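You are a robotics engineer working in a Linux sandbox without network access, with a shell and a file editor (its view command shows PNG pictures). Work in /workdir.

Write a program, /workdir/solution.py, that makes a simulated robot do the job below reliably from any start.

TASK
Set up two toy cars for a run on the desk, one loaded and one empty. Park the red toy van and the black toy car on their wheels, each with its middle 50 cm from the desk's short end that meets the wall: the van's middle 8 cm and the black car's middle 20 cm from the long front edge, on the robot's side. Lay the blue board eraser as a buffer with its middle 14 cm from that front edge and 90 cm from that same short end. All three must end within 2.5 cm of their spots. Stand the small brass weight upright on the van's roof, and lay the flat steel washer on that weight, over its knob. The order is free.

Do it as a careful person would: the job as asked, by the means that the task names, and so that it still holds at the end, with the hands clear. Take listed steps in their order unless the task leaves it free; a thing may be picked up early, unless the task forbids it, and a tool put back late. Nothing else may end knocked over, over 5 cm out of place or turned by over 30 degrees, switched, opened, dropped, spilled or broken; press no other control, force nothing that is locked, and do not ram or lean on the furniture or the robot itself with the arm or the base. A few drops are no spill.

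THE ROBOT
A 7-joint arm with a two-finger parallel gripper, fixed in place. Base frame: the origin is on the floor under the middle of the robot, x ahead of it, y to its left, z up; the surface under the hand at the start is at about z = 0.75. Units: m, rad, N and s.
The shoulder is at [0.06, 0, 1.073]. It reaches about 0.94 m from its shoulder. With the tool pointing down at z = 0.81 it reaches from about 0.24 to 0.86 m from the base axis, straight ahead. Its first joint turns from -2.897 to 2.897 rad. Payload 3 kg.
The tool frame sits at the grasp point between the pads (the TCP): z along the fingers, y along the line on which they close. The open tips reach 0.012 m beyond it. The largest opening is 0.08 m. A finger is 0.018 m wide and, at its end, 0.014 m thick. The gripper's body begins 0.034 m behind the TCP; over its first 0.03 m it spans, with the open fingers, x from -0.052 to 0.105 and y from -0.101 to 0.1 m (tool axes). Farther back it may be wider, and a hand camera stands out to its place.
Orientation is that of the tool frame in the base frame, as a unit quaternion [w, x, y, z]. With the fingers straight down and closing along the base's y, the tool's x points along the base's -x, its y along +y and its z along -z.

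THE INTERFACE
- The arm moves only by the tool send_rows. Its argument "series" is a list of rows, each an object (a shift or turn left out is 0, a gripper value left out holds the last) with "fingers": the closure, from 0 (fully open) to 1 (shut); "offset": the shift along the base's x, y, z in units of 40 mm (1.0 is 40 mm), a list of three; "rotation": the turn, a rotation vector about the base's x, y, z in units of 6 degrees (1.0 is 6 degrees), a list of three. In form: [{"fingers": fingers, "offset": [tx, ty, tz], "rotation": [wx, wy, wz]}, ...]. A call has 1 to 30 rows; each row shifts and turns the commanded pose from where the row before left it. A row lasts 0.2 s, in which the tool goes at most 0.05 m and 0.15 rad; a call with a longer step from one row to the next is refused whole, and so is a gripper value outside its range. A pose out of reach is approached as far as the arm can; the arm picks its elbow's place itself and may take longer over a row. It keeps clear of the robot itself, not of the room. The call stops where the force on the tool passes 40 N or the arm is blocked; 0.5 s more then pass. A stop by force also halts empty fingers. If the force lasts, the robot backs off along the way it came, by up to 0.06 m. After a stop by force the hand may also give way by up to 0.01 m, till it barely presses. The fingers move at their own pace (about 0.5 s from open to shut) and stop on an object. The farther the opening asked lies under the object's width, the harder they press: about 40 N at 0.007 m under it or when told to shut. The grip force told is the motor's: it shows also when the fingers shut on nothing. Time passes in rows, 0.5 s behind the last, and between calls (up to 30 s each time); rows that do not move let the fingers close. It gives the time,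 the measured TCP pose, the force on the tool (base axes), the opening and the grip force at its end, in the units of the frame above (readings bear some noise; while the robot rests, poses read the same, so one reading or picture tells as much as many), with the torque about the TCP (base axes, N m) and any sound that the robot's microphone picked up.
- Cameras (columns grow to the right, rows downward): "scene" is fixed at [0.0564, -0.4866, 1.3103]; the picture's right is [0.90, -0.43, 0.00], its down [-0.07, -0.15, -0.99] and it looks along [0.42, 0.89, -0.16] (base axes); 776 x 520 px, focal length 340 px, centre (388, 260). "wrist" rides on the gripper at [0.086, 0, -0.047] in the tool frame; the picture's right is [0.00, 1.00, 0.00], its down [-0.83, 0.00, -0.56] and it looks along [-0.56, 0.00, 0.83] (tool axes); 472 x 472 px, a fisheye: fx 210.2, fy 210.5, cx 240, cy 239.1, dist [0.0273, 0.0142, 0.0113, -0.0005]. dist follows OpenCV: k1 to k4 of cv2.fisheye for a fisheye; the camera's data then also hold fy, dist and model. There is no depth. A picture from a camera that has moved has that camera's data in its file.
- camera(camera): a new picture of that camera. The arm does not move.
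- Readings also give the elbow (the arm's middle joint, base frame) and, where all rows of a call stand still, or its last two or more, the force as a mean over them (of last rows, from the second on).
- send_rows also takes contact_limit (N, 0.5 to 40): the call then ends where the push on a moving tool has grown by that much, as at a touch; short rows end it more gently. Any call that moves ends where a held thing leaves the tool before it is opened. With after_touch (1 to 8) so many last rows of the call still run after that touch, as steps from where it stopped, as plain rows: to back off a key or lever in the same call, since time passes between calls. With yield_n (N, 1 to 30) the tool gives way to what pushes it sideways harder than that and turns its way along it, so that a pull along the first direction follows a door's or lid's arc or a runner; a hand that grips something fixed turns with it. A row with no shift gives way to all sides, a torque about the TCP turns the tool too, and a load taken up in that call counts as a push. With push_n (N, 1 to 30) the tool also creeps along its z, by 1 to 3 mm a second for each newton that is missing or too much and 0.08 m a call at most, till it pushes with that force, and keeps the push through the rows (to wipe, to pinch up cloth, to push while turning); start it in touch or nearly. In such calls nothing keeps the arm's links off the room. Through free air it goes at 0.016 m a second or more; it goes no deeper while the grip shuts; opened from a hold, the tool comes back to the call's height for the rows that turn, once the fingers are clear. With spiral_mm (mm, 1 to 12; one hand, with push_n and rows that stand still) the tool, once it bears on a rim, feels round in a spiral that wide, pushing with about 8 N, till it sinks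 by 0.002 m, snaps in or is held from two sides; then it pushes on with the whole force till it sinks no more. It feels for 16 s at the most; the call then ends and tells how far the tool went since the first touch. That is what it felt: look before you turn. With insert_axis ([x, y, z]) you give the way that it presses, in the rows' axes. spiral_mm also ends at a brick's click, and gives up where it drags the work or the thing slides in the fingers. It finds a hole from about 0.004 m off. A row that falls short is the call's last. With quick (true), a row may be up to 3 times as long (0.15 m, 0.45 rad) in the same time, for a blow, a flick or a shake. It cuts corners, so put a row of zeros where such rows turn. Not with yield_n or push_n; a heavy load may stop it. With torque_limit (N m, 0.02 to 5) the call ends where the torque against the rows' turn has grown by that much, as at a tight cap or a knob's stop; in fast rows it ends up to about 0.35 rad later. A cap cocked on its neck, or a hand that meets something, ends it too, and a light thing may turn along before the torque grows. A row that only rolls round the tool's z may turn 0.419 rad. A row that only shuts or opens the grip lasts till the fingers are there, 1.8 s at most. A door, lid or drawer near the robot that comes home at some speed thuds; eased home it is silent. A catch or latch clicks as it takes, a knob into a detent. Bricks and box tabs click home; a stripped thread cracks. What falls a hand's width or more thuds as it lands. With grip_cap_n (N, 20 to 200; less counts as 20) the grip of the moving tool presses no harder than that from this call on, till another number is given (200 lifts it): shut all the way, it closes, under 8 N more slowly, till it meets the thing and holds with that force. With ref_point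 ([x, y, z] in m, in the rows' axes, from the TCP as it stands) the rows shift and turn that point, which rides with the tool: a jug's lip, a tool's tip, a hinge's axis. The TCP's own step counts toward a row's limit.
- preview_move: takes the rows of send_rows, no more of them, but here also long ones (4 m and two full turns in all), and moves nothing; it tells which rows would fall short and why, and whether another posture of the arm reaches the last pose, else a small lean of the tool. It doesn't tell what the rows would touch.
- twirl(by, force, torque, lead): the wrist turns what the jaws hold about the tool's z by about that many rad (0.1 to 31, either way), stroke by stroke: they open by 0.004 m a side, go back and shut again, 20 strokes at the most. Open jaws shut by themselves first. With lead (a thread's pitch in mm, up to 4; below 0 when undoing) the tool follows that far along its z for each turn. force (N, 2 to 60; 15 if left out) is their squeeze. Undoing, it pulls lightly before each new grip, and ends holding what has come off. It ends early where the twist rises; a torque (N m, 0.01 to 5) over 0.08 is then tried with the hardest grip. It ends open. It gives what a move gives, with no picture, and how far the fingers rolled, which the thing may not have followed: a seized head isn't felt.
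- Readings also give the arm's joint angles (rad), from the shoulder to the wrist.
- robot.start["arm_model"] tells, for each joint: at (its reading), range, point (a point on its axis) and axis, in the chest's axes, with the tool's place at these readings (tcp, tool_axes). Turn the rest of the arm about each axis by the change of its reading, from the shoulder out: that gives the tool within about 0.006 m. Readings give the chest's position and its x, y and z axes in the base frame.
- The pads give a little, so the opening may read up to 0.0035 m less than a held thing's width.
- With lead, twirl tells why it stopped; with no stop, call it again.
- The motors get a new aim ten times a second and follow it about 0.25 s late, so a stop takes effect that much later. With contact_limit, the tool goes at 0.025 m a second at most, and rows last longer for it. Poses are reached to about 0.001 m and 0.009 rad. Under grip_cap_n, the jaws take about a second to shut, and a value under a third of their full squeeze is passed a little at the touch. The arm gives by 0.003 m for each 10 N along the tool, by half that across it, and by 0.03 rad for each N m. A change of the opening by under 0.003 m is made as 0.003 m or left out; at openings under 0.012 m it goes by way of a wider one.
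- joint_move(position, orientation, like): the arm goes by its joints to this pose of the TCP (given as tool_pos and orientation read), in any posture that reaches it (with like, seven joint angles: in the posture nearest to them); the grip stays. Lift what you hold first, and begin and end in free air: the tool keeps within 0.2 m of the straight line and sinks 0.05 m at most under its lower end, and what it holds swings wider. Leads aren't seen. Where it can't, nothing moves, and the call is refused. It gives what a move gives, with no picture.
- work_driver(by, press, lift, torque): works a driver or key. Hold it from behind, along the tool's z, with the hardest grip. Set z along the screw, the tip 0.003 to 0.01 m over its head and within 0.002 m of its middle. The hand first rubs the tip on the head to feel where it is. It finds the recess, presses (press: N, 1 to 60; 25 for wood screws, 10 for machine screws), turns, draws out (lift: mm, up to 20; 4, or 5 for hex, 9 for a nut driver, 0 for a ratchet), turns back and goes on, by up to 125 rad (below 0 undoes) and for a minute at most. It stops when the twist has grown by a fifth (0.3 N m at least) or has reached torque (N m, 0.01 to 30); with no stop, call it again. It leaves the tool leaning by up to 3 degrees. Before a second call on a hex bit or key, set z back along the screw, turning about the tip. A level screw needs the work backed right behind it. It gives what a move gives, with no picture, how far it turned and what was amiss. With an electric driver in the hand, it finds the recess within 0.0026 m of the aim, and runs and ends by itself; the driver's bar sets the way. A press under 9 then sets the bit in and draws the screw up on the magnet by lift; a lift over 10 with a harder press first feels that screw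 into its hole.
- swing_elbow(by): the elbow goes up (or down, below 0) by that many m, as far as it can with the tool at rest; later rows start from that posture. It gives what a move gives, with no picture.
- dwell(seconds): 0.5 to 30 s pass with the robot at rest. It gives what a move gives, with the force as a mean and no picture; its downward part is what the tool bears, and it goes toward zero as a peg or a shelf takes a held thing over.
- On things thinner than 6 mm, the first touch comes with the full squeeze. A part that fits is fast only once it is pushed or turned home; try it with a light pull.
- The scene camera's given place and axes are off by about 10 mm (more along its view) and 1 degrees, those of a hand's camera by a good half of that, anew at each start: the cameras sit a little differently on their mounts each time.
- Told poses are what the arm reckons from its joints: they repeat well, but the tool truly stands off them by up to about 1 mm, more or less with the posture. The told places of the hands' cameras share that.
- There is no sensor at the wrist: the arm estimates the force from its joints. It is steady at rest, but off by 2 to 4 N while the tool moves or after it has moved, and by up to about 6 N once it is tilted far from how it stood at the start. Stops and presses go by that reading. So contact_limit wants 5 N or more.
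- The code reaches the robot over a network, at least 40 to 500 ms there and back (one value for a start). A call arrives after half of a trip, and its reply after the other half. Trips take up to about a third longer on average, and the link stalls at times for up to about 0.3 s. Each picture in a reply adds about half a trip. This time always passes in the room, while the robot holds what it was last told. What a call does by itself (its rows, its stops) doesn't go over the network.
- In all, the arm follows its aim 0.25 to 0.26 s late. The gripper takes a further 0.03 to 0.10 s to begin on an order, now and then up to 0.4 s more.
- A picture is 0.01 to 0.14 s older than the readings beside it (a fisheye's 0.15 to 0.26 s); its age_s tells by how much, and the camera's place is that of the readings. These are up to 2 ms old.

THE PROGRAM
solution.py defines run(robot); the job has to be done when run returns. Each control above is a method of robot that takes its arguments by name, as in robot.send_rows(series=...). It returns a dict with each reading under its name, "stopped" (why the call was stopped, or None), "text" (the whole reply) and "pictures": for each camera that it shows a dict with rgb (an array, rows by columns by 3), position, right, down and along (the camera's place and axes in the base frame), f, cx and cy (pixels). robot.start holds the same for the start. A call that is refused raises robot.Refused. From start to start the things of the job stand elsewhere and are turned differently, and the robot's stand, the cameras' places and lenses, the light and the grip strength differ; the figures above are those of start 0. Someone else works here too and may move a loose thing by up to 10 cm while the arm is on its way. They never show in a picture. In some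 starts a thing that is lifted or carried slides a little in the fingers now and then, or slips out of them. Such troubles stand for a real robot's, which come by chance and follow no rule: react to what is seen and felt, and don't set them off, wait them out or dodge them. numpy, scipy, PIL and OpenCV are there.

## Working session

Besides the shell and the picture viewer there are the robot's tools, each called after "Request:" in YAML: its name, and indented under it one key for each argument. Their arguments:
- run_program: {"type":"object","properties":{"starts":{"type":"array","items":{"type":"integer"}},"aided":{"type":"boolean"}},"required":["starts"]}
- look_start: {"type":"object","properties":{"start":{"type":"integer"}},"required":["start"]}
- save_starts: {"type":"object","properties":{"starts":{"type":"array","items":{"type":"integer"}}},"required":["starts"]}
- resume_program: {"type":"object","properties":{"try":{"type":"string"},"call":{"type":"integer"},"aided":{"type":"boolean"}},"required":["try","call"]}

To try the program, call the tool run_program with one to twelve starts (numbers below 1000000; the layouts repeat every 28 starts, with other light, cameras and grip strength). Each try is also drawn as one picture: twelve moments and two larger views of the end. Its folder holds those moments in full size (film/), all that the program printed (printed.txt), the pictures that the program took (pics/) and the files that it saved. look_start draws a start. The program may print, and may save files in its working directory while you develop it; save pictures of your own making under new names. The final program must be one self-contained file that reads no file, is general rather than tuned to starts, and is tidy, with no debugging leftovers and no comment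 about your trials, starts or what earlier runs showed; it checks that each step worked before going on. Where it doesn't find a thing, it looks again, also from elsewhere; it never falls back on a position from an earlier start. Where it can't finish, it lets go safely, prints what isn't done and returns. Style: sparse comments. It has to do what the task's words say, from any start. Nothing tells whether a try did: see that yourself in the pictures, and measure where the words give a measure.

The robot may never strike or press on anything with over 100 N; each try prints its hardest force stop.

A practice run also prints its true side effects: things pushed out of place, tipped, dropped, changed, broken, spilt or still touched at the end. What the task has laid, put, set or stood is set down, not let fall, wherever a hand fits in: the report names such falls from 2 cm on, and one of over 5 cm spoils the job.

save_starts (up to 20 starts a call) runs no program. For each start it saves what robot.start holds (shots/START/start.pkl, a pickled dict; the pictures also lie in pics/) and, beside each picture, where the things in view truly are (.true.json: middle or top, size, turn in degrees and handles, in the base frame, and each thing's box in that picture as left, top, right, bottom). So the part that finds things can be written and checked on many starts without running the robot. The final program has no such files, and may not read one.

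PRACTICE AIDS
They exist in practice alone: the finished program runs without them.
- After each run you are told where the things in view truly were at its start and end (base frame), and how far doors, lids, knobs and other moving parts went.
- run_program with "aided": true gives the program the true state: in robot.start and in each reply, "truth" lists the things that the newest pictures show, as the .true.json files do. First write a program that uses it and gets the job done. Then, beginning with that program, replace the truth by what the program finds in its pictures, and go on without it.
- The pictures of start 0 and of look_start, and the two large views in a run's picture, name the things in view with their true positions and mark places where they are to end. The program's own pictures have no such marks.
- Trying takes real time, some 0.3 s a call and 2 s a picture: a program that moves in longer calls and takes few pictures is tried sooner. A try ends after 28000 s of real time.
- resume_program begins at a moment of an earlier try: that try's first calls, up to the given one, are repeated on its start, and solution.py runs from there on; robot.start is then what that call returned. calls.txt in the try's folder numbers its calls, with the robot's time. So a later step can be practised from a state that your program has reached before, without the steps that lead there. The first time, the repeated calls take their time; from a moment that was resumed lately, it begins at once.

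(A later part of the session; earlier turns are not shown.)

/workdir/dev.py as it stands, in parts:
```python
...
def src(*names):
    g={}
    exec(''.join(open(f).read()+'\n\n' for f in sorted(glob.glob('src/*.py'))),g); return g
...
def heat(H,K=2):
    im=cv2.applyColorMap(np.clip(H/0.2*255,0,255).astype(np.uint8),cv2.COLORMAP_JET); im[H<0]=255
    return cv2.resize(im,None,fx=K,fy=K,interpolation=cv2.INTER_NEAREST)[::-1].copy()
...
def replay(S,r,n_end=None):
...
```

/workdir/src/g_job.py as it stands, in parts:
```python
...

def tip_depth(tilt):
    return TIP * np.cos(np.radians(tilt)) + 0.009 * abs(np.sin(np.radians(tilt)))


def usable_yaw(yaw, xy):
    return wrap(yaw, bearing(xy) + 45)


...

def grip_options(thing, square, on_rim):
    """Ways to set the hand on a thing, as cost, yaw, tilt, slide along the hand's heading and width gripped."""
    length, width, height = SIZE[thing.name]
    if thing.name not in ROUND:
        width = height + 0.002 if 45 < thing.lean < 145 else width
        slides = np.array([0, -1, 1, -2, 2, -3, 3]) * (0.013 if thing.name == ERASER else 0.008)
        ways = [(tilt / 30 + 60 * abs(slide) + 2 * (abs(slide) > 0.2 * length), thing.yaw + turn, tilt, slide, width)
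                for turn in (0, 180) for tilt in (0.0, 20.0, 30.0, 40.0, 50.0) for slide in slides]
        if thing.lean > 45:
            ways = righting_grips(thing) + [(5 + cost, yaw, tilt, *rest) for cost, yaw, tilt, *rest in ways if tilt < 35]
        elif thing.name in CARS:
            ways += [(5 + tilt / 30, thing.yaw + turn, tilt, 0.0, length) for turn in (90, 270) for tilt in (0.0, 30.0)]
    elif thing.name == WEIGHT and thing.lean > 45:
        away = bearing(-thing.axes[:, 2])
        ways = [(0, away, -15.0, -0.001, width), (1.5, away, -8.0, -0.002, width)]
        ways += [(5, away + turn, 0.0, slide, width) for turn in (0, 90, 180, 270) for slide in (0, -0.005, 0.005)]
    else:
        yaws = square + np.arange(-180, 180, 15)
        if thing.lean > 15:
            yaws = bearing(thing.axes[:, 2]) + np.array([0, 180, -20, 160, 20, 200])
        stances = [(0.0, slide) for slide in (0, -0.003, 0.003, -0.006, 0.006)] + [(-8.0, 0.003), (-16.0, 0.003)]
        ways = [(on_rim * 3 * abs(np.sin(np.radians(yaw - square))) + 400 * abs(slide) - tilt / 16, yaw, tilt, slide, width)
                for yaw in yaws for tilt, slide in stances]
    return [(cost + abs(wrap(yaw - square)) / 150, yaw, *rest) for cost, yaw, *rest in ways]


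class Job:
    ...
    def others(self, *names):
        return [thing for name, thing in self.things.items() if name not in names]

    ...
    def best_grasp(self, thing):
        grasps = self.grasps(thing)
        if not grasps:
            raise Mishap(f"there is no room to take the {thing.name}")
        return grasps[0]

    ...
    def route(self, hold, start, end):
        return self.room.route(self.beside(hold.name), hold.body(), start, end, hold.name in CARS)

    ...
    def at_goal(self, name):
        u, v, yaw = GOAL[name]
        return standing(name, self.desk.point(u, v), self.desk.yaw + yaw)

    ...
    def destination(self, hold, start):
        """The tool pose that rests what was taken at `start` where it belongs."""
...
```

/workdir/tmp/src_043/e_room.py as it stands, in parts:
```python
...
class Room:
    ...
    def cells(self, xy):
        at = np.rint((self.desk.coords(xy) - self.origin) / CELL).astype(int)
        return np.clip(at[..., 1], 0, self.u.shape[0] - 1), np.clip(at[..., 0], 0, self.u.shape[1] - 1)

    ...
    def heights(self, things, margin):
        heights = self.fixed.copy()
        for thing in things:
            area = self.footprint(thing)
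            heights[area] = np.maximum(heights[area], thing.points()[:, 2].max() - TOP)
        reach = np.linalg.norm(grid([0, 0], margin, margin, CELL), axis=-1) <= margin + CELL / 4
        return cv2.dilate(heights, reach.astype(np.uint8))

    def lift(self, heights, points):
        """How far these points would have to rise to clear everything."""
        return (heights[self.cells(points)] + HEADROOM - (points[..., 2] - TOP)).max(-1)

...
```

View /workdir/runs/049_start70029/film.png

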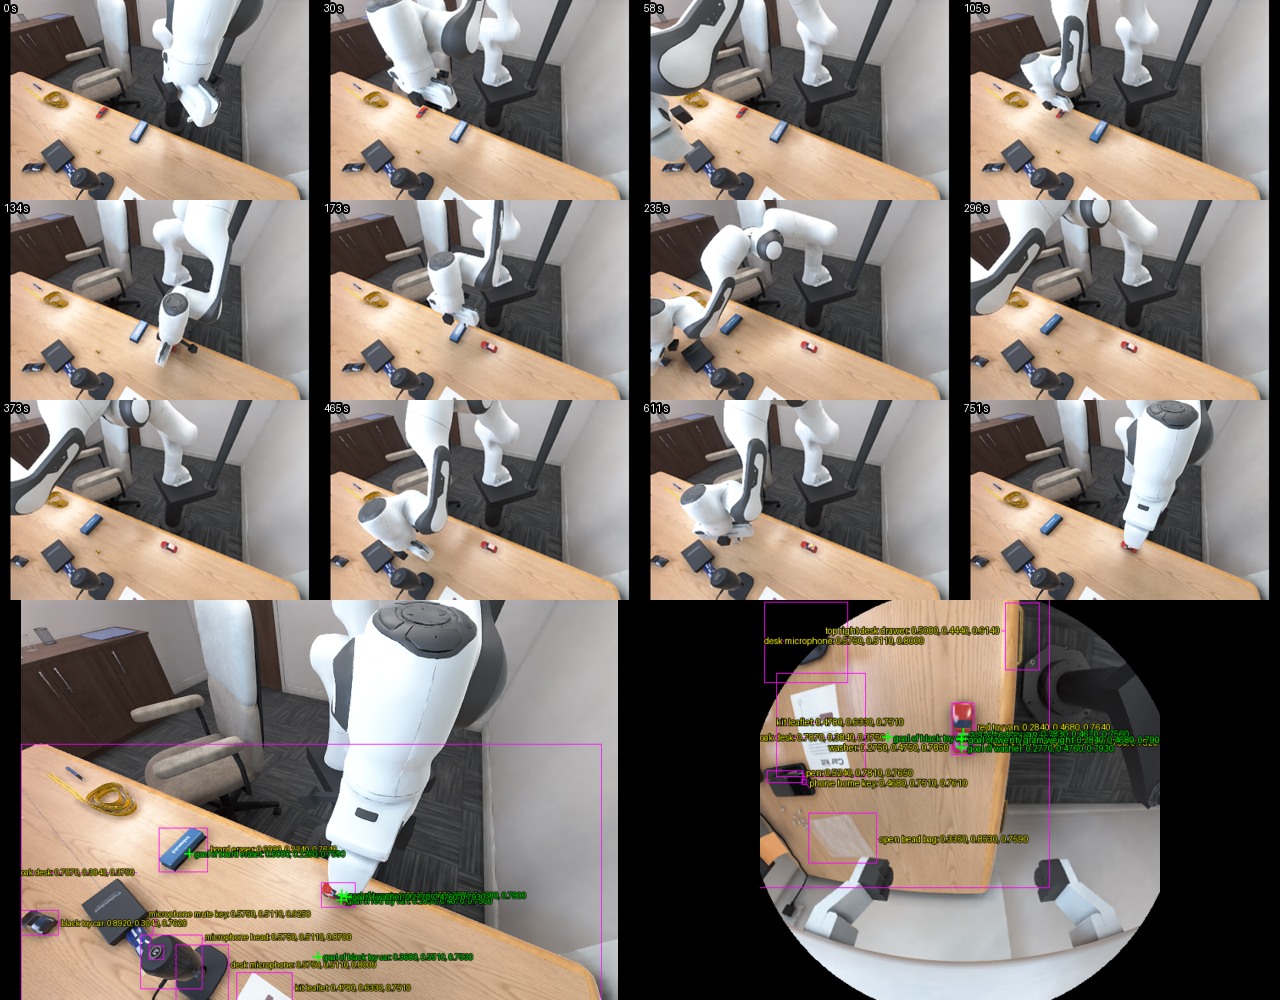

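```bash
cd /workdir && cp solution.py good_049.py && cat dev.py && cat src/e_room.py && head -c 1500 runs/049_start70029/calls.txt; grep -n -i "stop" runs/049_start70261/calls.txt | head -30
```

```text
import pickle,cv2,numpy as np,glob
def load(r): return pickle.load(open(glob.glob(f'runs/{r}*/log.pkl')[0],'rb'))
def proj(p,X):
    d=(np.asarray(X,float)-p['position'])@np.array([p['right'],p['down'],p['along']]).T
    r=np.hypot(d[...,0],d[...,1]);t=np.arctan2(r,d[...,2]);k=p['dist'];t2=t*t
    s=t*(1+t2*(k[0]+t2*(k[1]+t2*(k[2]+t2*k[3]))))/np.maximum(r,1e-9)
    return np.stack([p['cx']+p['f']*s*d[...,0],p['cy']+p['fy']*s*d[...,1]],-1)
def crop(im,c,h,n=300): return cv2.resize(cv2.getRectSubPix(np.ascontiguousarray(im[:,:,::-1]),(2*h,2*h),(float(c[0]),float(c[1]))),(n,n),interpolation=cv2.INTER_CUBIC)
def sheet(ims,k,f='tmp/w.png'):
    ims=list(ims)
    while len(ims)%k: ims.append(np.zeros_like(ims[0]))
    cv2.imwrite(f,np.vstack([np.hstack(ims[i:i+k]) for i in range(0,len(ims),k)]))
def deskframe(e):
    D=e['all']['oak desk']; a=np.radians(D['yaw']);v=np.array([np.cos(a),np.sin(a)]);u=np.array([np.sin(a),-np.cos(a)])
    return np.array(D['centre'][:2])-v*D['size'][0]/2-u*D['size'][1]/2,u,v
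def src(*names):
    g={}
    exec(''.join(open(f).read()+'\n\n' for f in sorted(glob.glob('src/*.py'))),g); return g
def mkview(S,e,m):
    v=S['View'](e['pic'],dict(tool_pos=e['pos'],orientation=e['quat'],gripper_width=e['w']),m,e.get('shift',np.zeros(3))); v.rgb=e['pic']['rgb']; return v
import os
def runs(pat='00[589]*'):
    for d in sorted(glob.glob('runs/'+pat)):
        r=os.path.basename(d); f=glob.glob(f'tmp/mount_{r}.pkl') or glob.glob(f'tmp/mount_{r[:3]}.pkl')
        if os.path.exists(d+'/log.pkl') and f:
            L=pickle.load(open(d+'/log.pkl','rb'))
            from scipy.spatial.transform import Rotation
            sh=np.median([e['pos']+Rotation.from_quat(np.roll(e['quat'],-1)).apply([0.0857,0,-0.0467])-e['pic']['position'] for e in L[:13]],0)
            for e in L: e['shift']=sh
            yield r,L,pickle.load(open(f[0],'rb'))
NAMES={'red van':'red toy van','black car':'black toy car','eraser':'board eraser','brass weight':'twenty gram weight','washer':'washer'}
np.set_printoptions(suppress=True,precision=2,linewidth=200)
def overlay(S,v,things,h=None,n=300,cue=None):
    c=v.project(things[0].place)
    if h is None: h=int(max(np.abs(v.project(p)-c).max() for _,p in things[0].parts())*1.35)+3
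    src=v.rgb if cue is None else np.dstack([cue*255]*3)
    im=crop(np.clip(src,0,255).astype(np.uint8),c,h,n)
    for t,col in zip(things,((0,255,0),(255,0,255),(255,255,0))):
        for _,p in t.parts():
            q=cv2.convexHull(v.project(p))[:,0]; q=((q-c+h-0.5+0.5)*n/(2*h)-0.5)
            for a,b in zip(q,np.roll(q,1,0)):
                for s in np.arange(0,1,8/max(8,np.linalg.norm(a-b))): cv2.circle(im,tuple(int(x) for x in a+(b-a)*s),1,col,-1)
    return im
def truthing(S,n,T): return S['standing'](n,T['centre'][:2],T['yaw'],T['foot_top_z'][0] if T['foot_top_z'][0]>0.76 else 0.75)
def devruns(pat):
    for d in sorted(glob.glob('runs/'+pat)):
        if os.path.exists(d+'/dev.pkl'):
            D=pickle.load(open(d+'/dev.pkl','rb'))
            for e in D['log']: e['shift']=D['shift']
            yield os.path.basename(d),D
def heat(H,K=2):
    im=cv2.applyColorMap(np.clip(H/0.2*255,0,255).astype(np.uint8),cv2.COLORMAP_JET); im[H<0]=255
    return cv2.resize(im,None,fx=K,fy=K,interpolation=cv2.INTER_NEAREST)[::-1].copy()
def surveys(pat='0*'):
    for r,L,m in runs('009*'):
        c,u,v=deskframe(L[0]); yield r,[e for e in L if e['tag']=='survey'],m,c
    for r,D in devruns(pat): yield r,[e for e in D['log'] if e['tag'].startswith('learn')],D['mount'],D['desk'][0]
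import json
def cleanrun(S,r):
    "pictures of a run without the dev hook: list of (call, picture, reading)"
    from scipy.spatial.transform import Rotation
    fs=sorted(glob.glob('runs/%s/pics/*wrist.png'%r),key=lambda f:int(os.path.basename(f).split('_')[0]))
    calls=[0]+[int(l.split()[0]) for l in open('runs/%s/calls.txt'%r) if l.strip().endswith('camera')]
    M=np.array([[0,1,0],[-0.829,0,-0.5592],[-0.5592,0,0.829]]).T
    out=[]
    for c,f in zip(calls,fs):
        p=json.load(open(f[:-3]+'json')); p={k:np.array(v) if isinstance(v,list) else v for k,v in p.items()}; p['rgb']=cv2.imread(f)[:,:,::-1]
        R=Rotation.from_matrix(np.array([p['right'],p['down'],p['along']]).T@M.T)
        out.append((c,p,dict(tool_pos=p['position']-R.apply(S['LENS']),orientation=np.roll(R.as_quat(),1),gripper_width=0.08)))
    return out
def replay(S,r,n_end=None):
    "a Job after learn_desk, fed with the pictures of a run"
    P=cleanrun(S,r); job=S['Job'].__new__(S['Job']); job.things={}; job.done=set(); job.room=None; mount=np.zeros(6); it=iter(P[1:])
    mk=lambda e: S['View'](e[1],e[2],mount,np.zeros(3))
    class A: pass
    job.arm=A(); job.arm.place=P[0][2]['tool_pos']; job.arm.robot=A(); job.arm.robot.start={'pictures':{'wrist':None}}; job.arm.look=lambda p=None: mk(P[0])
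    job.seen=[]
    def over(*a): job.seen.append(mk(next(it))); return job.seen[-1]
    job.overlook=over; job.learn_desk(); job.P=P; job.mk=mk; job.mount=mount
    return job
CELL = 0.004
CLUTTER = 0.025
WALL = 0.5
HEADROOM = 0.006
CARRY = 0.012
CRUISE = 0.975
RIM = 0.032  # width of the desk's rounded front edge


def span(a, b, step):
    return np.linspace(a, b, int(np.ceil(abs(b - a) / step)) + 1)


def hand_points(opening):
    """Points on the underside of the hand and the wrist, in tool axes."""
    parts = [corners([-0.032, 0, 0.032], span(-0.102, 0.102, 0.016), [-0.034]),
             corners([-0.032, 0.032], span(-0.102, 0.102, 0.03), [-0.07, -0.1]),
             corners(span(0.05, 0.105, 0.015), [-0.016, 0, 0.016], [-0.034]),
             corners([-0.052], span(-0.05, 0.05, 0.02), [-0.055, -0.1]),
             disc(0.05, -0.13)[::2], disc(0.085, -0.17)[::2], disc(0.065, -0.22)[::2], disc(0.055, -0.28)[::2]]
    for side in (-1, 1):
        parts.append(corners([-0.009, 0, 0.009], side * (opening / 2 + np.array([0, 0.007, 0.014])), [TIP]))
        parts.append(corners([-0.011, 0, 0.011], [side * (opening / 2 + 0.026)], [-0.015]))
    return np.vstack(parts)


def strain(place, yaw, tilt, reserve=0.0):
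    """By how many metres a tool pose asks too much of the arm's length or of its last joint; 0 in reach."""
    along = attitude(yaw, tilt)[:, 2]
    wrist = place - 0.207 * along
    radial = np.arctan2(wrist[..., 1], wrist[..., 0])
    arm = wrist - lifted(0.06 * np.stack([np.cos(radial), np.sin(radial)], -1), 1.073)
    length = np.hypot(arm @ along, np.linalg.norm(np.cross(arm, along), axis=-1) - 0.088)
    twist = np.abs(yaw - np.degrees(radial) - 45) - 160
    return np.maximum(length + reserve - 0.708, 0) + np.maximum(0.3 - length, 0) + 0.002 * np.maximum(twist, 0)


def overreaches(start, end):
    """Whether the straight way between two poses asks more of the arm than its ends do."""
    strains = [strain(pose[:3], *pose[3:]) for pose in np.linspace(start, end, 25)]
    return max(strains) > max(strains[0], strains[-1]) + 0.001


class Room:
    """Heights over the desk: its clutter as surveyed, and the job's things as last seen."""

    def __init__(self, desk, views):
        self.desk = desk
        self.points = grid(desk.point(0.76, 0.28), 0.76, 0.44, CELL, desk.yaw)
        self.origin = desk.coords(self.points[0, 0])
        self.u, self.v = np.moveaxis(desk.coords(self.points), -1, 0)
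        wood = [ramp(np.abs(v.red), 0.2, 0.1) * ramp(np.abs(v.yellow), 0.3, 0.15) * v.plain() for v in views]
        clutter = ~(fuse(views, wood, self.points, TOP + 0.003, 2.0) > 0.25) & (self.v > RIM + 0.004) & (self.u > 0.04)
        may_rise = ndimage.binary_dilation(clutter, iterations=3) | (self.v > 0.5)
        self.fixed = np.maximum(np.where(clutter, CLUTTER, -1), self.carve(views, may_rise)).astype(np.float32)
        self.fixed[self.u < 0.02] = WALL

    def carve(self, views, may_rise):
        """Tall things are dark: keep the places in the air that look dark from every side."""
        darks = [cv2.morphologyEx((v.light < -0.45).astype(np.float32), cv2.MORPH_CLOSE, np.ones((9, 9))) for v in views]
        levels = np.arange(0.05, 0.2, 0.01)
        solid = []
        for level in levels:
            seen = dark = 0
            for view, image in zip(views, darks):
                value, clear = np.moveaxis(view.sample(np.dstack([image, view.clear]), lifted(self.points, TOP + level)), -1, 0)
                seen, dark = seen + (clear > 0.99), dark + (clear > 0.99) * value
            solid.append((seen >= 3) & (dark > 0.85 * seen) & may_rise & (self.v > 0.1))
        labels, _ = ndimage.label(ndimage.binary_opening(np.array(solid), np.ones((3, 3, 3))))
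        # A small patch afloat is only where dark things line up.
        real = np.bincount(labels.ravel()) >= 150
        real[labels[0]] = True
        return np.where(real[labels] & (labels > 0), levels[:, None, None] + 0.01, -1).max(0)

    def erase(self, thing):
        """Take one of the job's things out of the fixed clutter."""
        self.fixed[self.footprint(thing, 0.005)] = -1
        clutter = self.fixed > 0
        self.fixed[self.footprint(thing, 0.014) & ~ndimage.binary_opening(clutter, np.ones((3, 3)))] = -1

    def cells(self, xy):
        at = np.rint((self.desk.coords(xy) - self.origin) / CELL).astype(int)
        return np.clip(at[..., 1], 0, self.u.shape[0] - 1), np.clip(at[..., 0], 0, self.u.shape[1] - 1)

    def footprint(self, thing, margin=0.0):
        mask = np.zeros(self.u.shape, np.uint8)
        rows, cols = self.cells(thing.points())
        cv2.fillConvexPoly(mask, cv2.convexHull(np.stack([cols, rows], 1).astype(np.int32)), 1)
        return cv2.distanceTransform(1 - mask, cv2.DIST_L2, 5) * CELL <= margin

    def heights(self, things, margin):
        heights = self.fixed.copy()
        for thing in things:
            area = self.footprint(thing)
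            heights[area] = np.maximum(heights[area], thing.points()[:, 2].max() - TOP)
        reach = np.linalg.norm(grid([0, 0], margin, margin, CELL), axis=-1) <= margin + CELL / 4
        return cv2.dilate(heights, reach.astype(np.uint8))

    def lift(self, heights, points):
        """How far these points would have to rise to clear everything."""
        return (heights[self.cells(points)] + HEADROOM - (points[..., 2] - TOP)).max(-1)

    def route(self, things, body, start, end, rolls):
        """Tool poses that take the hand and its load low over the desk, from just above `start` to above `end`."""
        yaw, tilt = start[3:]
        above = max(0, start[2] + (body @ attitude(yaw, tilt)[2]).min() - TOP)
        place = start[:3] - [0, 0, above]
        step = 2 * CELL
        here, there = self.desk.coords(place), self.desk.coords(end)
        low = np.floor((np.minimum(np.minimum(here, there) - 0.15, [9, 0.04]) - here) / step)
        high = np.ceil((np.maximum(here, there) + 0.15 - here) / step)
        lattice = here + step * np.stack(np.meshgrid(np.arange(low[0], high[0] + 1), np.arange(low[1], high[1] + 1)), -1)
        xy, v = self.desk.corner + lattice @ self.desk.axes, lattice[..., 1]
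        turns = round((end[3] - yaw) / 15)
        yaws = yaw + 15.0 * np.arange(min(turns, 0) - 6, max(turns, 0) + 7)
        maps = [np.pad(self.heights(things, margin), 100, mode="edge") for margin in (0.004, 0.016)]
        row, col = np.rint((lattice[0, 0] - self.origin)[::-1] / CELL).astype(int) + 100
        lifts = np.full((2, len(yaws), *v.shape), CARRY)
        costs = np.zeros(lifts.shape[1:])
        for k, angle in enumerate(yaws):
            points = body @ attitude(angle, tilt).T
            shifts = np.rint(points[:, :2] @ self.desk.axes.T / CELL).astype(int) + [col, row]
            for (c, r), z in zip(shifts, points[:, 2] + place[2] - TOP):
                for lift, heights in zip(lifts[:, k], maps):
                    np.maximum(lift, heights[r:r + 2 * len(v):2, c:c + 2 * v.shape[1]:2] + HEADROOM - z, out=lift)
            askew = abs(np.sin(np.radians(angle - self.desk.yaw))) * rolls
            costs[k] = 1 + askew + (6 + 6 * askew) * ramp(v, 0.085, 0.03) + 3000 * strain(lifted(xy, place[2]), angle, tilt)
        first = (6 - min(turns, 0), -int(low[1]), -int(low[0]))
        lifts[0][first] = CARRY + above
        extra = (lifts - CARRY) / 0.02
        costs += 4 * extra[0] + extra[0] ** 2 + 1.5 * extra[1]
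        last = (first[0] + turns, *np.rint((there - lattice[0, 0])[::-1] / step).astype(int))
        k, r, c = cheapest_way(costs, first, last)
        way = np.column_stack([xy[r, c], ndimage.maximum_filter1d(lifts[0][k, r, c], 5), yaws[k]])
        way = np.vstack([way[:1], ndimage.uniform_filter1d(way, 3, axis=0), [*end[:2], way[-1, 2], end[3]]])
        way[0, 2] = way[1, 2]
        return np.column_stack([way + [0, 0, place[2], 0], np.full(len(way), tilt)])


def cheapest_way(costs, first, last):
    """Indices of the cheapest chain of neighbouring cells through layers of cost."""
    index = np.arange(costs.size).reshape(costs.shape)
    links = [(index[:-1], index[1:], 1.5), (index[:, :-1], index[:, 1:], 1.0), (index[:, :, :-1], index[:, :, 1:], 1.0),
             (index[:, :-1, :-1], index[:, 1:, 1:], 1.42), (index[:, :-1, 1:], index[:, 1:, :-1], 1.42)]
    a, b, length = (np.concatenate([np.broadcast_to(link[i], link[0].shape).ravel() for link in links]) for i in range(3))
    graph = csr_matrix((length * (costs.flat[a] + costs.flat[b]), (a, b)), (costs.size,) * 2)
    previous = dijkstra(graph, directed=False, indices=index[last], return_predecessors=True)[1]
    chain = [index[first]]
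    while chain[-1] != index[last]:
        chain.append(previous[chain[-1]])
    return np.unravel_index(chain, costs.shape)
1 1.3 s send_rows
2 6.2 s send_rows
3 6.3 s camera
4 7.3 s send_rows
5 9.3 s send_rows
6 9.3 s camera
7 10.4 s send_rows
8 13.3 s send_rows
9 13.4 s camera
10 14.4 s send_rows
11 16.6 s send_rows
12 16.6 s camera
13 17.7 s send_rows
14 23.2 s send_rows
15 23.3 s camera
16 24.3 s send_rows
17 29.9 s send_rows
18 30.0 s camera
19 31.0 s send_rows
20 34.2 s send_rows
21 35.0 s swing_elbow
22 35.1 s camera
23 36.1 s send_rows
24 39.3 s send_rows
25 39.4 s camera
26 40.4 s send_rows
27 42.4 s send_rows
28 42.4 s camera
29 43.4 s send_rows
30 45.4 s send_rows
31 46.5 s swing_elbow
32 46.5 s camera
33 47.5 s send_rows
34 51.7 s send_rows
35 51.8 s camera
36 52.8 s send_rows
37 55.0 s send_rows
38 55.0 s camera
39 56.1 s send_rows
40 57.8 s send_rows
41 57.9 s camera
42 85.9 s send_rows
43 91.9 s send_rows
44 92.0 s camera
45 93.1 s send_rows
46 95.2 s send_rows
47 97.4 s send_rows
48 97.5 s camera
49 100.5 s send_rows
50 101.8 s send_rows
51 101.9 s camera
52 104.6 s send_rows
53 105.8 s send_rows
54 107.9 s send_rows
55 109.9 s send_rows
56 111.6 s send_rows
57 118.2 s send_rows
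58 124.8 s send_rows
59 130.5 s send_rows
60 134.0 s send_rows
61 135.3 s send_rows
62 136.5 s send_rows
63 138.3 s send_rows
64 139.6 s send_rows
65 141.1 s send_rows
66 142.8 s send_rows
67 142.9 s camera
68 145.9 s send_rows
69 149.5 s send_rows
70 150.7 s swing_elbow
71 150.7 s camera
72 151.9 s send_rows
73 156.1 s send_rows
74 156.1 s camera
75 157.1 s send_rows
76 162.1 s send_rows
77 163.2 s swing_e
```

```bash
cd /workdir && cat tmp/v2.py; sed -n 95,200p runs/049_start70029/calls.txt | tr '\n' ';'; cat runs/049_start70029/printed.txt | head -30; ls runs/049_start70029 runs/049_start70029/pics | head -40
```

```text
import sys,glob,cv2,numpy as np
sys.path.insert(0,'.')
from dev import sheet
fs=sorted(glob.glob('runs/%s/pics/*wrist.png'%sys.argv[1]))
calls=[l.split()[0] for l in open('runs/%s/calls.txt'%sys.argv[1]) if l.strip().endswith('camera')]
off=len(fs)-len(calls)
ims=[]
for c,f in zip(calls,fs[off:]):
    if int(sys.argv[2])<=int(c)<=int(sys.argv[3]):
        im=cv2.resize(cv2.imread(f),(330,330),interpolation=cv2.INTER_AREA); cv2.putText(im,c,(5,20),0,0.7,(0,255,0),2); ims.append(im)
sheet(ims,4)
95 199.5 s send_rows;96 201.5 s send_rows;97 202.8 s send_rows;98 204.1 s send_rows;99 205.8 s send_rows;100 205.9 s camera;101 208.7 s send_rows;102 210.5 s send_rows;103 210.6 s camera;104 211.8 s send_rows;105 216.2 s send_rows;106 218.6 s send_rows;107 218.7 s camera;108 221.8 s send_rows;109 222.7 s send_rows;110 222.8 s camera;111 225.3 s send_rows;112 226.6 s send_rows;113 228.6 s send_rows;114 230.4 s send_rows;115 232.3 s send_rows;116 235.1 s send_rows;117 236.9 s send_rows;118 238.1 s send_rows;119 239.9 s send_rows;120 241.4 s send_rows;121 242.5 s send_rows;122 244.3 s send_rows;123 244.3 s camera;124 246.2 s send_rows;125 247.2 s send_rows;126 247.2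 s camera;127 250.8 s send_rows;128 257.4 s send_rows;129 258.8 s send_rows;130 261.5 s send_rows;131 263.8 s send_rows;132 263.9 s camera;133 265.5 s send_rows;134 265.5 s camera;135 268.8 s send_rows;136 271.1 s send_rows;137 271.2 s camera;138 272.5 s send_rows;139 277.3 s send_rows;140 279.6 s send_rows;141 279.7 s camera;142 282.3 s send_rows;143 283.4 s send_rows;144 285.6 s send_rows;145 290.4 s send_rows;146 290.4 s camera;147 291.7 s send_rows;148 296.5 s send_rows;149 298.9 s send_rows;150 298.9 s camera;151 301.3 s send_rows;152 302.4 s send_rows;153 304.6 s send_rows;154 309.4 s send_rows;155 309.4 s camera;156 310.7 s send_rows;157 315.5 s send_rows;158 317.9 s send_rows;159 317.9 s camera;160 320.1 s send_rows;161 321.3 s send_rows;162 323.4 s send_rows;163 328.2 s send_rows;164 328.3 s camera;165 329.6 s send_rows;166 334.4 s send_rows;167 336.8 s send_rows;168 336.8 s camera;169 339.1 s send_rows;170 340.3 s send_rows;171 342.5 s send_rows;172 347.3 s send_rows;173 347.3 s camera;174 348.6 s send_rows;175 353.4 s send_rows;176 355.8 s send_rows;177 355.8 s camera;178 358.2 s send_rows;179 359.3 s send_rows;180 361.5 s send_rows;181 366.3 s send_rows;182 366.3 s camera;183 367.7 s send_rows;184 372.6 s send_rows;185 375.0 s send_rows;186 375.0 s camera;187 377.4 s send_rows;188 378.5 s send_rows;189 380.7 s send_rows;190 385.4 s send_rows;191 385.5 s camera;192 386.8 s send_rows;193 391.3 s send_rows;194 393.7 s send_rows;195 393.7 s camera;196 395.8 s send_rows;197 396.9 s send_rows;198 399.1 s send_rows;199 403.9 s send_rows;200 403.9 s camera;black car: it slipped from the fingers
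black car: there is no room to take the black car
black car: there is no room to take the black car
black car: there is no room to take the black car
black car: there is no room to take the black car
black car: there is no room to take the black car
black car: there is no room to take the black car
black car: there is no room to take the black car
black car: there is no room to take the black car
black car: there is no room to take the black car
washer: it slipped from the fingers
washer: it slipped from the fingers
Not done: black car
runs/049_start70029:
calls.txt
film
film.png
pics
printed.txt
solution.py

runs/049_start70029/pics:
000_scene.json
000_scene.png
000_wrist.json
000_wrist.png
004_wrist.json
004_wrist.png
007_wrist.json
007_wrist.png
011_wrist.json
011_wrist.png
014_wrist.json
014_wrist.png
018_wrist.json
018_wrist.png
022_wrist.json
022_wrist.png
027_wrist.json
027_wrist.png
030_wrist.json
030_wrist.png
034_wrist.json
034_wrist.png
039_wrist.json
039_wrist.png
043_wrist.json
043_wrist.png
046_wrist.json
046_wrist.png
050_wrist.json
050_wrist.png
055_wrist.json
```

```bash
cd /workdir && python tmp/v2.py 049_start70029 103 150
```

```text
(no output)
```

View /workdir/tmp/w.png

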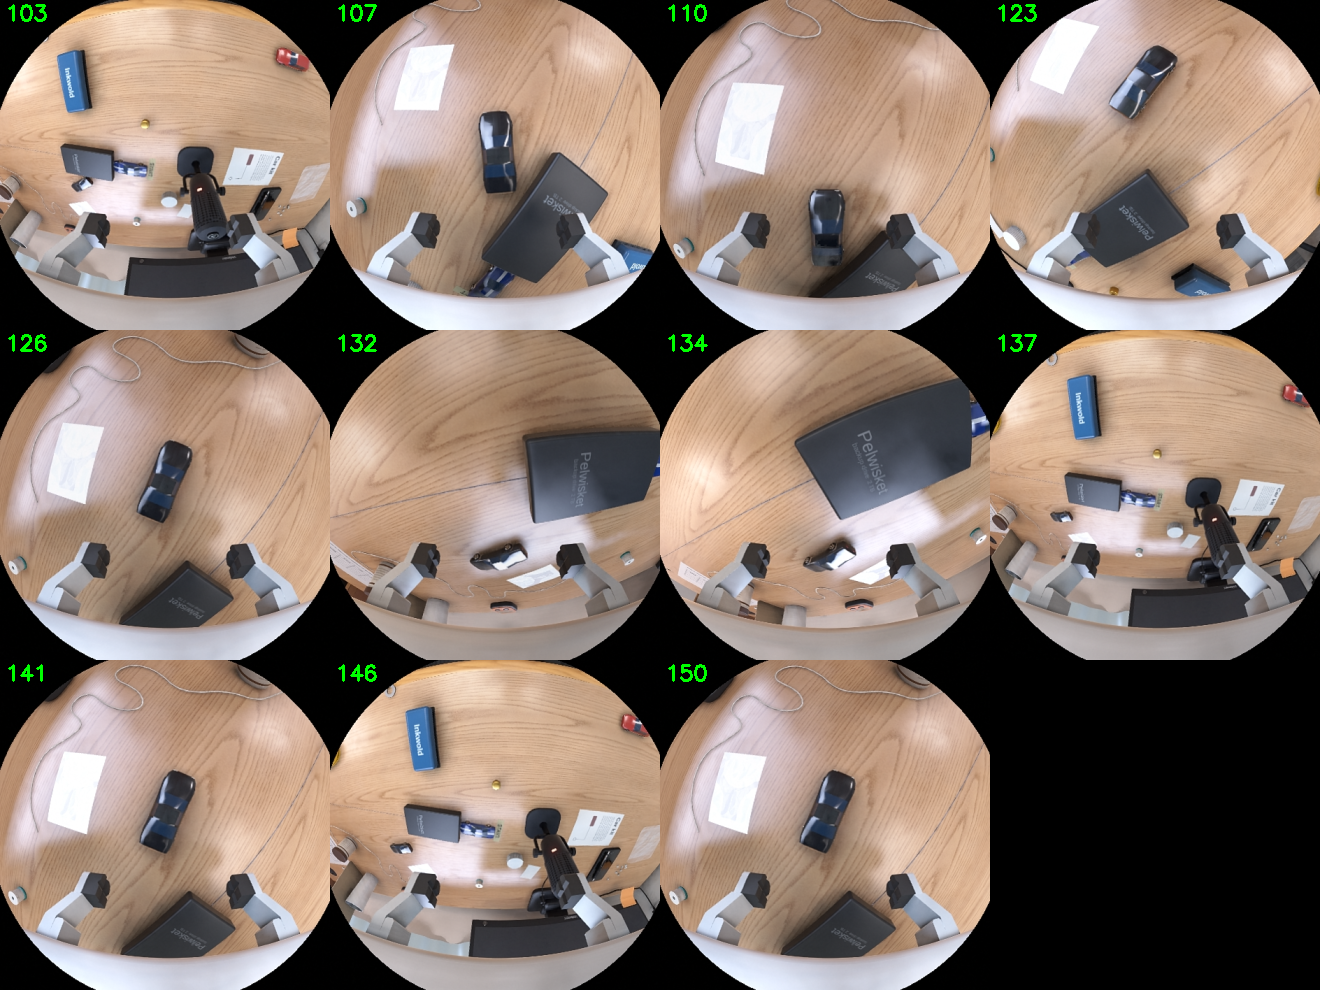

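```bash
cd /workdir && cat > tmp/r1.py <<'E'
import sys; sys.path.insert(0,'.')
from dev import *
S=src(); g=S
strain,heading,tip_depth=S['strain'],S['heading'],S['tip_depth']
print('max radius by off-radial angle (rows) and tilt (cols)',(0,20,30,40,50,60))
for off in (0,15,30,45,56,70,90):
    row=[]
    for tilt in (0,20,30,40,50,60):
        rs=np.arange(0.6,1.2,0.002)
        P=np.c_[rs,0*rs,0*rs+0.753+tip_depth(tilt)]
        row.append(rs[strain(P,off,tilt)==0].max())
    print(off,np.round(row,3).tolist())
job=replay(S,'049_start70029')
car=S['standing'](S['CAR'],np.array([0.892,0.304]),-37)
print({k:(np.round(t.place,3),round(t.yaw)) for k,t in job.things.items()})
job.misses=[]
for cost,yaw,tilt,slide,width in sorted(S['grip_options'](car,job.desk.yaw+90,False),key=lambda o:o[0]):
    yaw=S['usable_yaw'](yaw,car.xy)
    place=np.r_[car.xy+(slide+0.009*np.sin(np.radians(tilt)))*heading(yaw),0.753+tip_depth(tilt)]
    s=strain(place,yaw,tilt)
    pts=place+S['hand_points'](0.046)@S['attitude'](yaw,tilt).T
    l=[job.room.lift(job.room.heights(job.others(S['CAR']),m),pts) for m in (0.012,0.0)]
    if s<0.04: print(round(cost,2),round(yaw),tilt,round(slide,3),width,round(float(s),4),np.round(l,4).tolist())
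# the first route
c=job.things[S['CAR']]
job.things[S['VAN']]=job.at_goal(S['VAN']); job.things[S['ERASER']]=job.at_goal(S['ERASER'])
start,op,w=job.best_grasp(c); hold=S['Hold'](c,start,w)
poses=job.route(hold,start,job.destination(hold,start))
np.set_printoptions(precision=3)
print(start); print(np.c_[poses,np.linalg.norm(poses[:,:2],axis=1),[strain(p[:3],*p[3:],0.05) for p in poses]][::2])
im=heat(job.room.heights(job.others(S['CAR']),0),3); H=im.shape[0]
for p in poses:
    r,cc=job.room.cells(p[:2]); cv2.circle(im,(int(cc*3),int(H-r*3)),2,(0,0,255),-1)
cv2.imwrite('tmp/w.png',im)
E
python tmp/r1.py
```

```text
max radius by off-radial angle (rows) and tilt (cols) (0, 20, 30, 40, 50, 60)
0 [0.848, 0.774, 0.734, 0.696, 0.658, 0.62]
15 [0.848, 0.776, 0.738, 0.7, 0.662, 0.626]
30 [0.848, 0.784, 0.75, 0.714, 0.68, 0.646]
45 [0.848, 0.794, 0.766, 0.736, 0.706, 0.676]
56 [0.848, 0.806, 0.782, 0.756, 0.73, 0.704]
70 [0.848, 0.82, 0.804, 0.786, 0.766, 0.744]
90 [0.848, 0.844, 0.838, 0.83, 0.82, 0.81]
{'red van': (array([0.56, 0.16, 0.76]), 45), 'eraser': (array([0.39, 0.35, 0.76]), 45), 'black car': (array([0.83, 0.35, 0.76]), -23), 'brass weight': (array([0.58, 0.38, 0.76]), -45), 'washer': (array([0.58, 0.1 , 0.75]), -45)}
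1.99 143 40.0 0.0 0.03 0.0381 [0.0075, 0.0075]
2.32 143 50.0 0.0 0.03 0.0333 [0.0179, 0.0179]
2.47 143 40.0 0.008 0.03 0.0344 [0.0075, 0.0043]
2.8 143 50.0 -0.008 0.03 0.0369 [0.0179, 0.0179]
2.8 143 50.0 0.008 0.03 0.0298 [0.0179, 0.0179]
4.61 143 30.0 0.016 0.03 0.0389 [-0.0003, -0.0085]
4.95 143 40.0 0.016 0.03 0.0308 [0.0075, 0.0043]
5.09 143 30.0 0.024 0.03 0.0352 [-0.0003, -0.0003]
5.28 143 50.0 0.016 0.03 0.0263 [0.0179, 0.0179]
5.43 143 40.0 0.024 0.03 0.0272 [0.0075, 0.0075]
5.76 143 50.0 0.024 0.03 0.0229 [0.0179, 0.0179]
[  0.844   0.344   0.768 157.35   30.   ]
[[  0.844   0.344   0.796 157.35   30.      0.911   0.051]
 [  0.846   0.342   0.796 167.35   30.      0.912   0.042]
 [  0.853   0.331   0.796 172.35   30.      0.915   0.041]
 [  0.861   0.316   0.796 172.35   30.      0.917   0.042]
 [  0.866   0.299   0.79  172.35   30.      0.916   0.042]
 [  0.866   0.276   0.777 172.35   30.      0.909   0.037]
 [  0.866   0.257   0.777 167.35   30.      0.904   0.034]
 [  0.86    0.248   0.777 157.35   30.      0.896   0.033]
 [  0.853   0.241   0.777 147.35   30.      0.886   0.033]
 [  0.842   0.233   0.777 142.35   30.      0.873   0.026]
 [  0.826   0.225   0.777 142.35   30.      0.857   0.01 ]
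 [  0.815   0.214   0.777 142.35   30.      0.843   0.   ]
 [  0.802   0.205   0.777 142.35   30.      0.828   0.   ]
 [  0.781   0.203   0.777 142.35   30.      0.807   0.   ]
 [  0.759   0.203   0.777 142.35   30.      0.785   0.   ]
 [  0.742   0.209   0.777 142.35   30.      0.77    0.   ]
 [  0.73    0.22    0.777 142.35   30.      0.763   0.   ]
 [  0.719   0.231   0.777 142.35   30.      0.755   0.   ]
 [  0.708   0.243   0.777 142.35   30.      0.748   0.   ]
 [  0.696   0.254   0.777 142.35   30.      0.741   0.   ]
 [  0.687   0.267   0.777 142.35   30.      0.737   0.   ]
 [  0.68    0.282   0.777 142.35   30.      0.736   0.   ]
 [  0.668   0.294   0.777 142.35   30.      0.73    0.   ]
 [  0.657   0.305   0.777 142.35   30.      0.724   0.   ]
 [  0.644   0.315   0.777 142.35   30.      0.717   0.   ]
 [  0.623   0.317   0.777 142.35   30.      0.699   0.   ]
 [  0.6     0.317   0.777 142.35   30.      0.679   0.   ]
 [  0.578   0.317   0.777 142.35   30.      0.659   0.   ]
 [  0.557   0.319   0.777 142.35   30.      0.642   0.   ]
 [  0.544   0.328   0.777 142.35   30.      0.635   0.   ]
 [  0.533   0.339   0.777 142.35   30.      0.632   0.   ]
 [  0.521   0.351   0.777 142.35   30.      0.628   0.   ]
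 [  0.51    0.362   0.777 142.35   30.      0.626   0.   ]
 [  0.503   0.37    0.777 132.35   30.      0.624   0.   ]
 [  0.493   0.379   0.777 127.35   30.      0.622   0.   ]
 [  0.482   0.39    0.777 127.35   30.      0.62    0.   ]
 [  0.471   0.402   0.777 127.35   30.      0.619   0.   ]
 [  0.461   0.415   0.777 127.35   30.      0.62    0.   ]
 [  0.454   0.43    0.777 127.35   30.      0.625   0.   ]
 [  0.442   0.441   0.777 127.35   30.      0.625   0.   ]
 [  0.433   0.455   0.777 127.35   30.      0.628   0.   ]
 [  0.431   0.475   0.777 127.35   30.      0.642   0.   ]
 [  0.426   0.492   0.777 127.35   30.      0.651   0.   ]
 [  0.414   0.504   0.777 127.35   30.      0.652   0.   ]
 [  0.403   0.515   0.777 127.35   30.      0.654   0.   ]
 [  0.392   0.526   0.777 127.35   30.      0.656   0.   ]
 [  0.382   0.536   0.777 127.35   30.      0.658   0.   ]]
```

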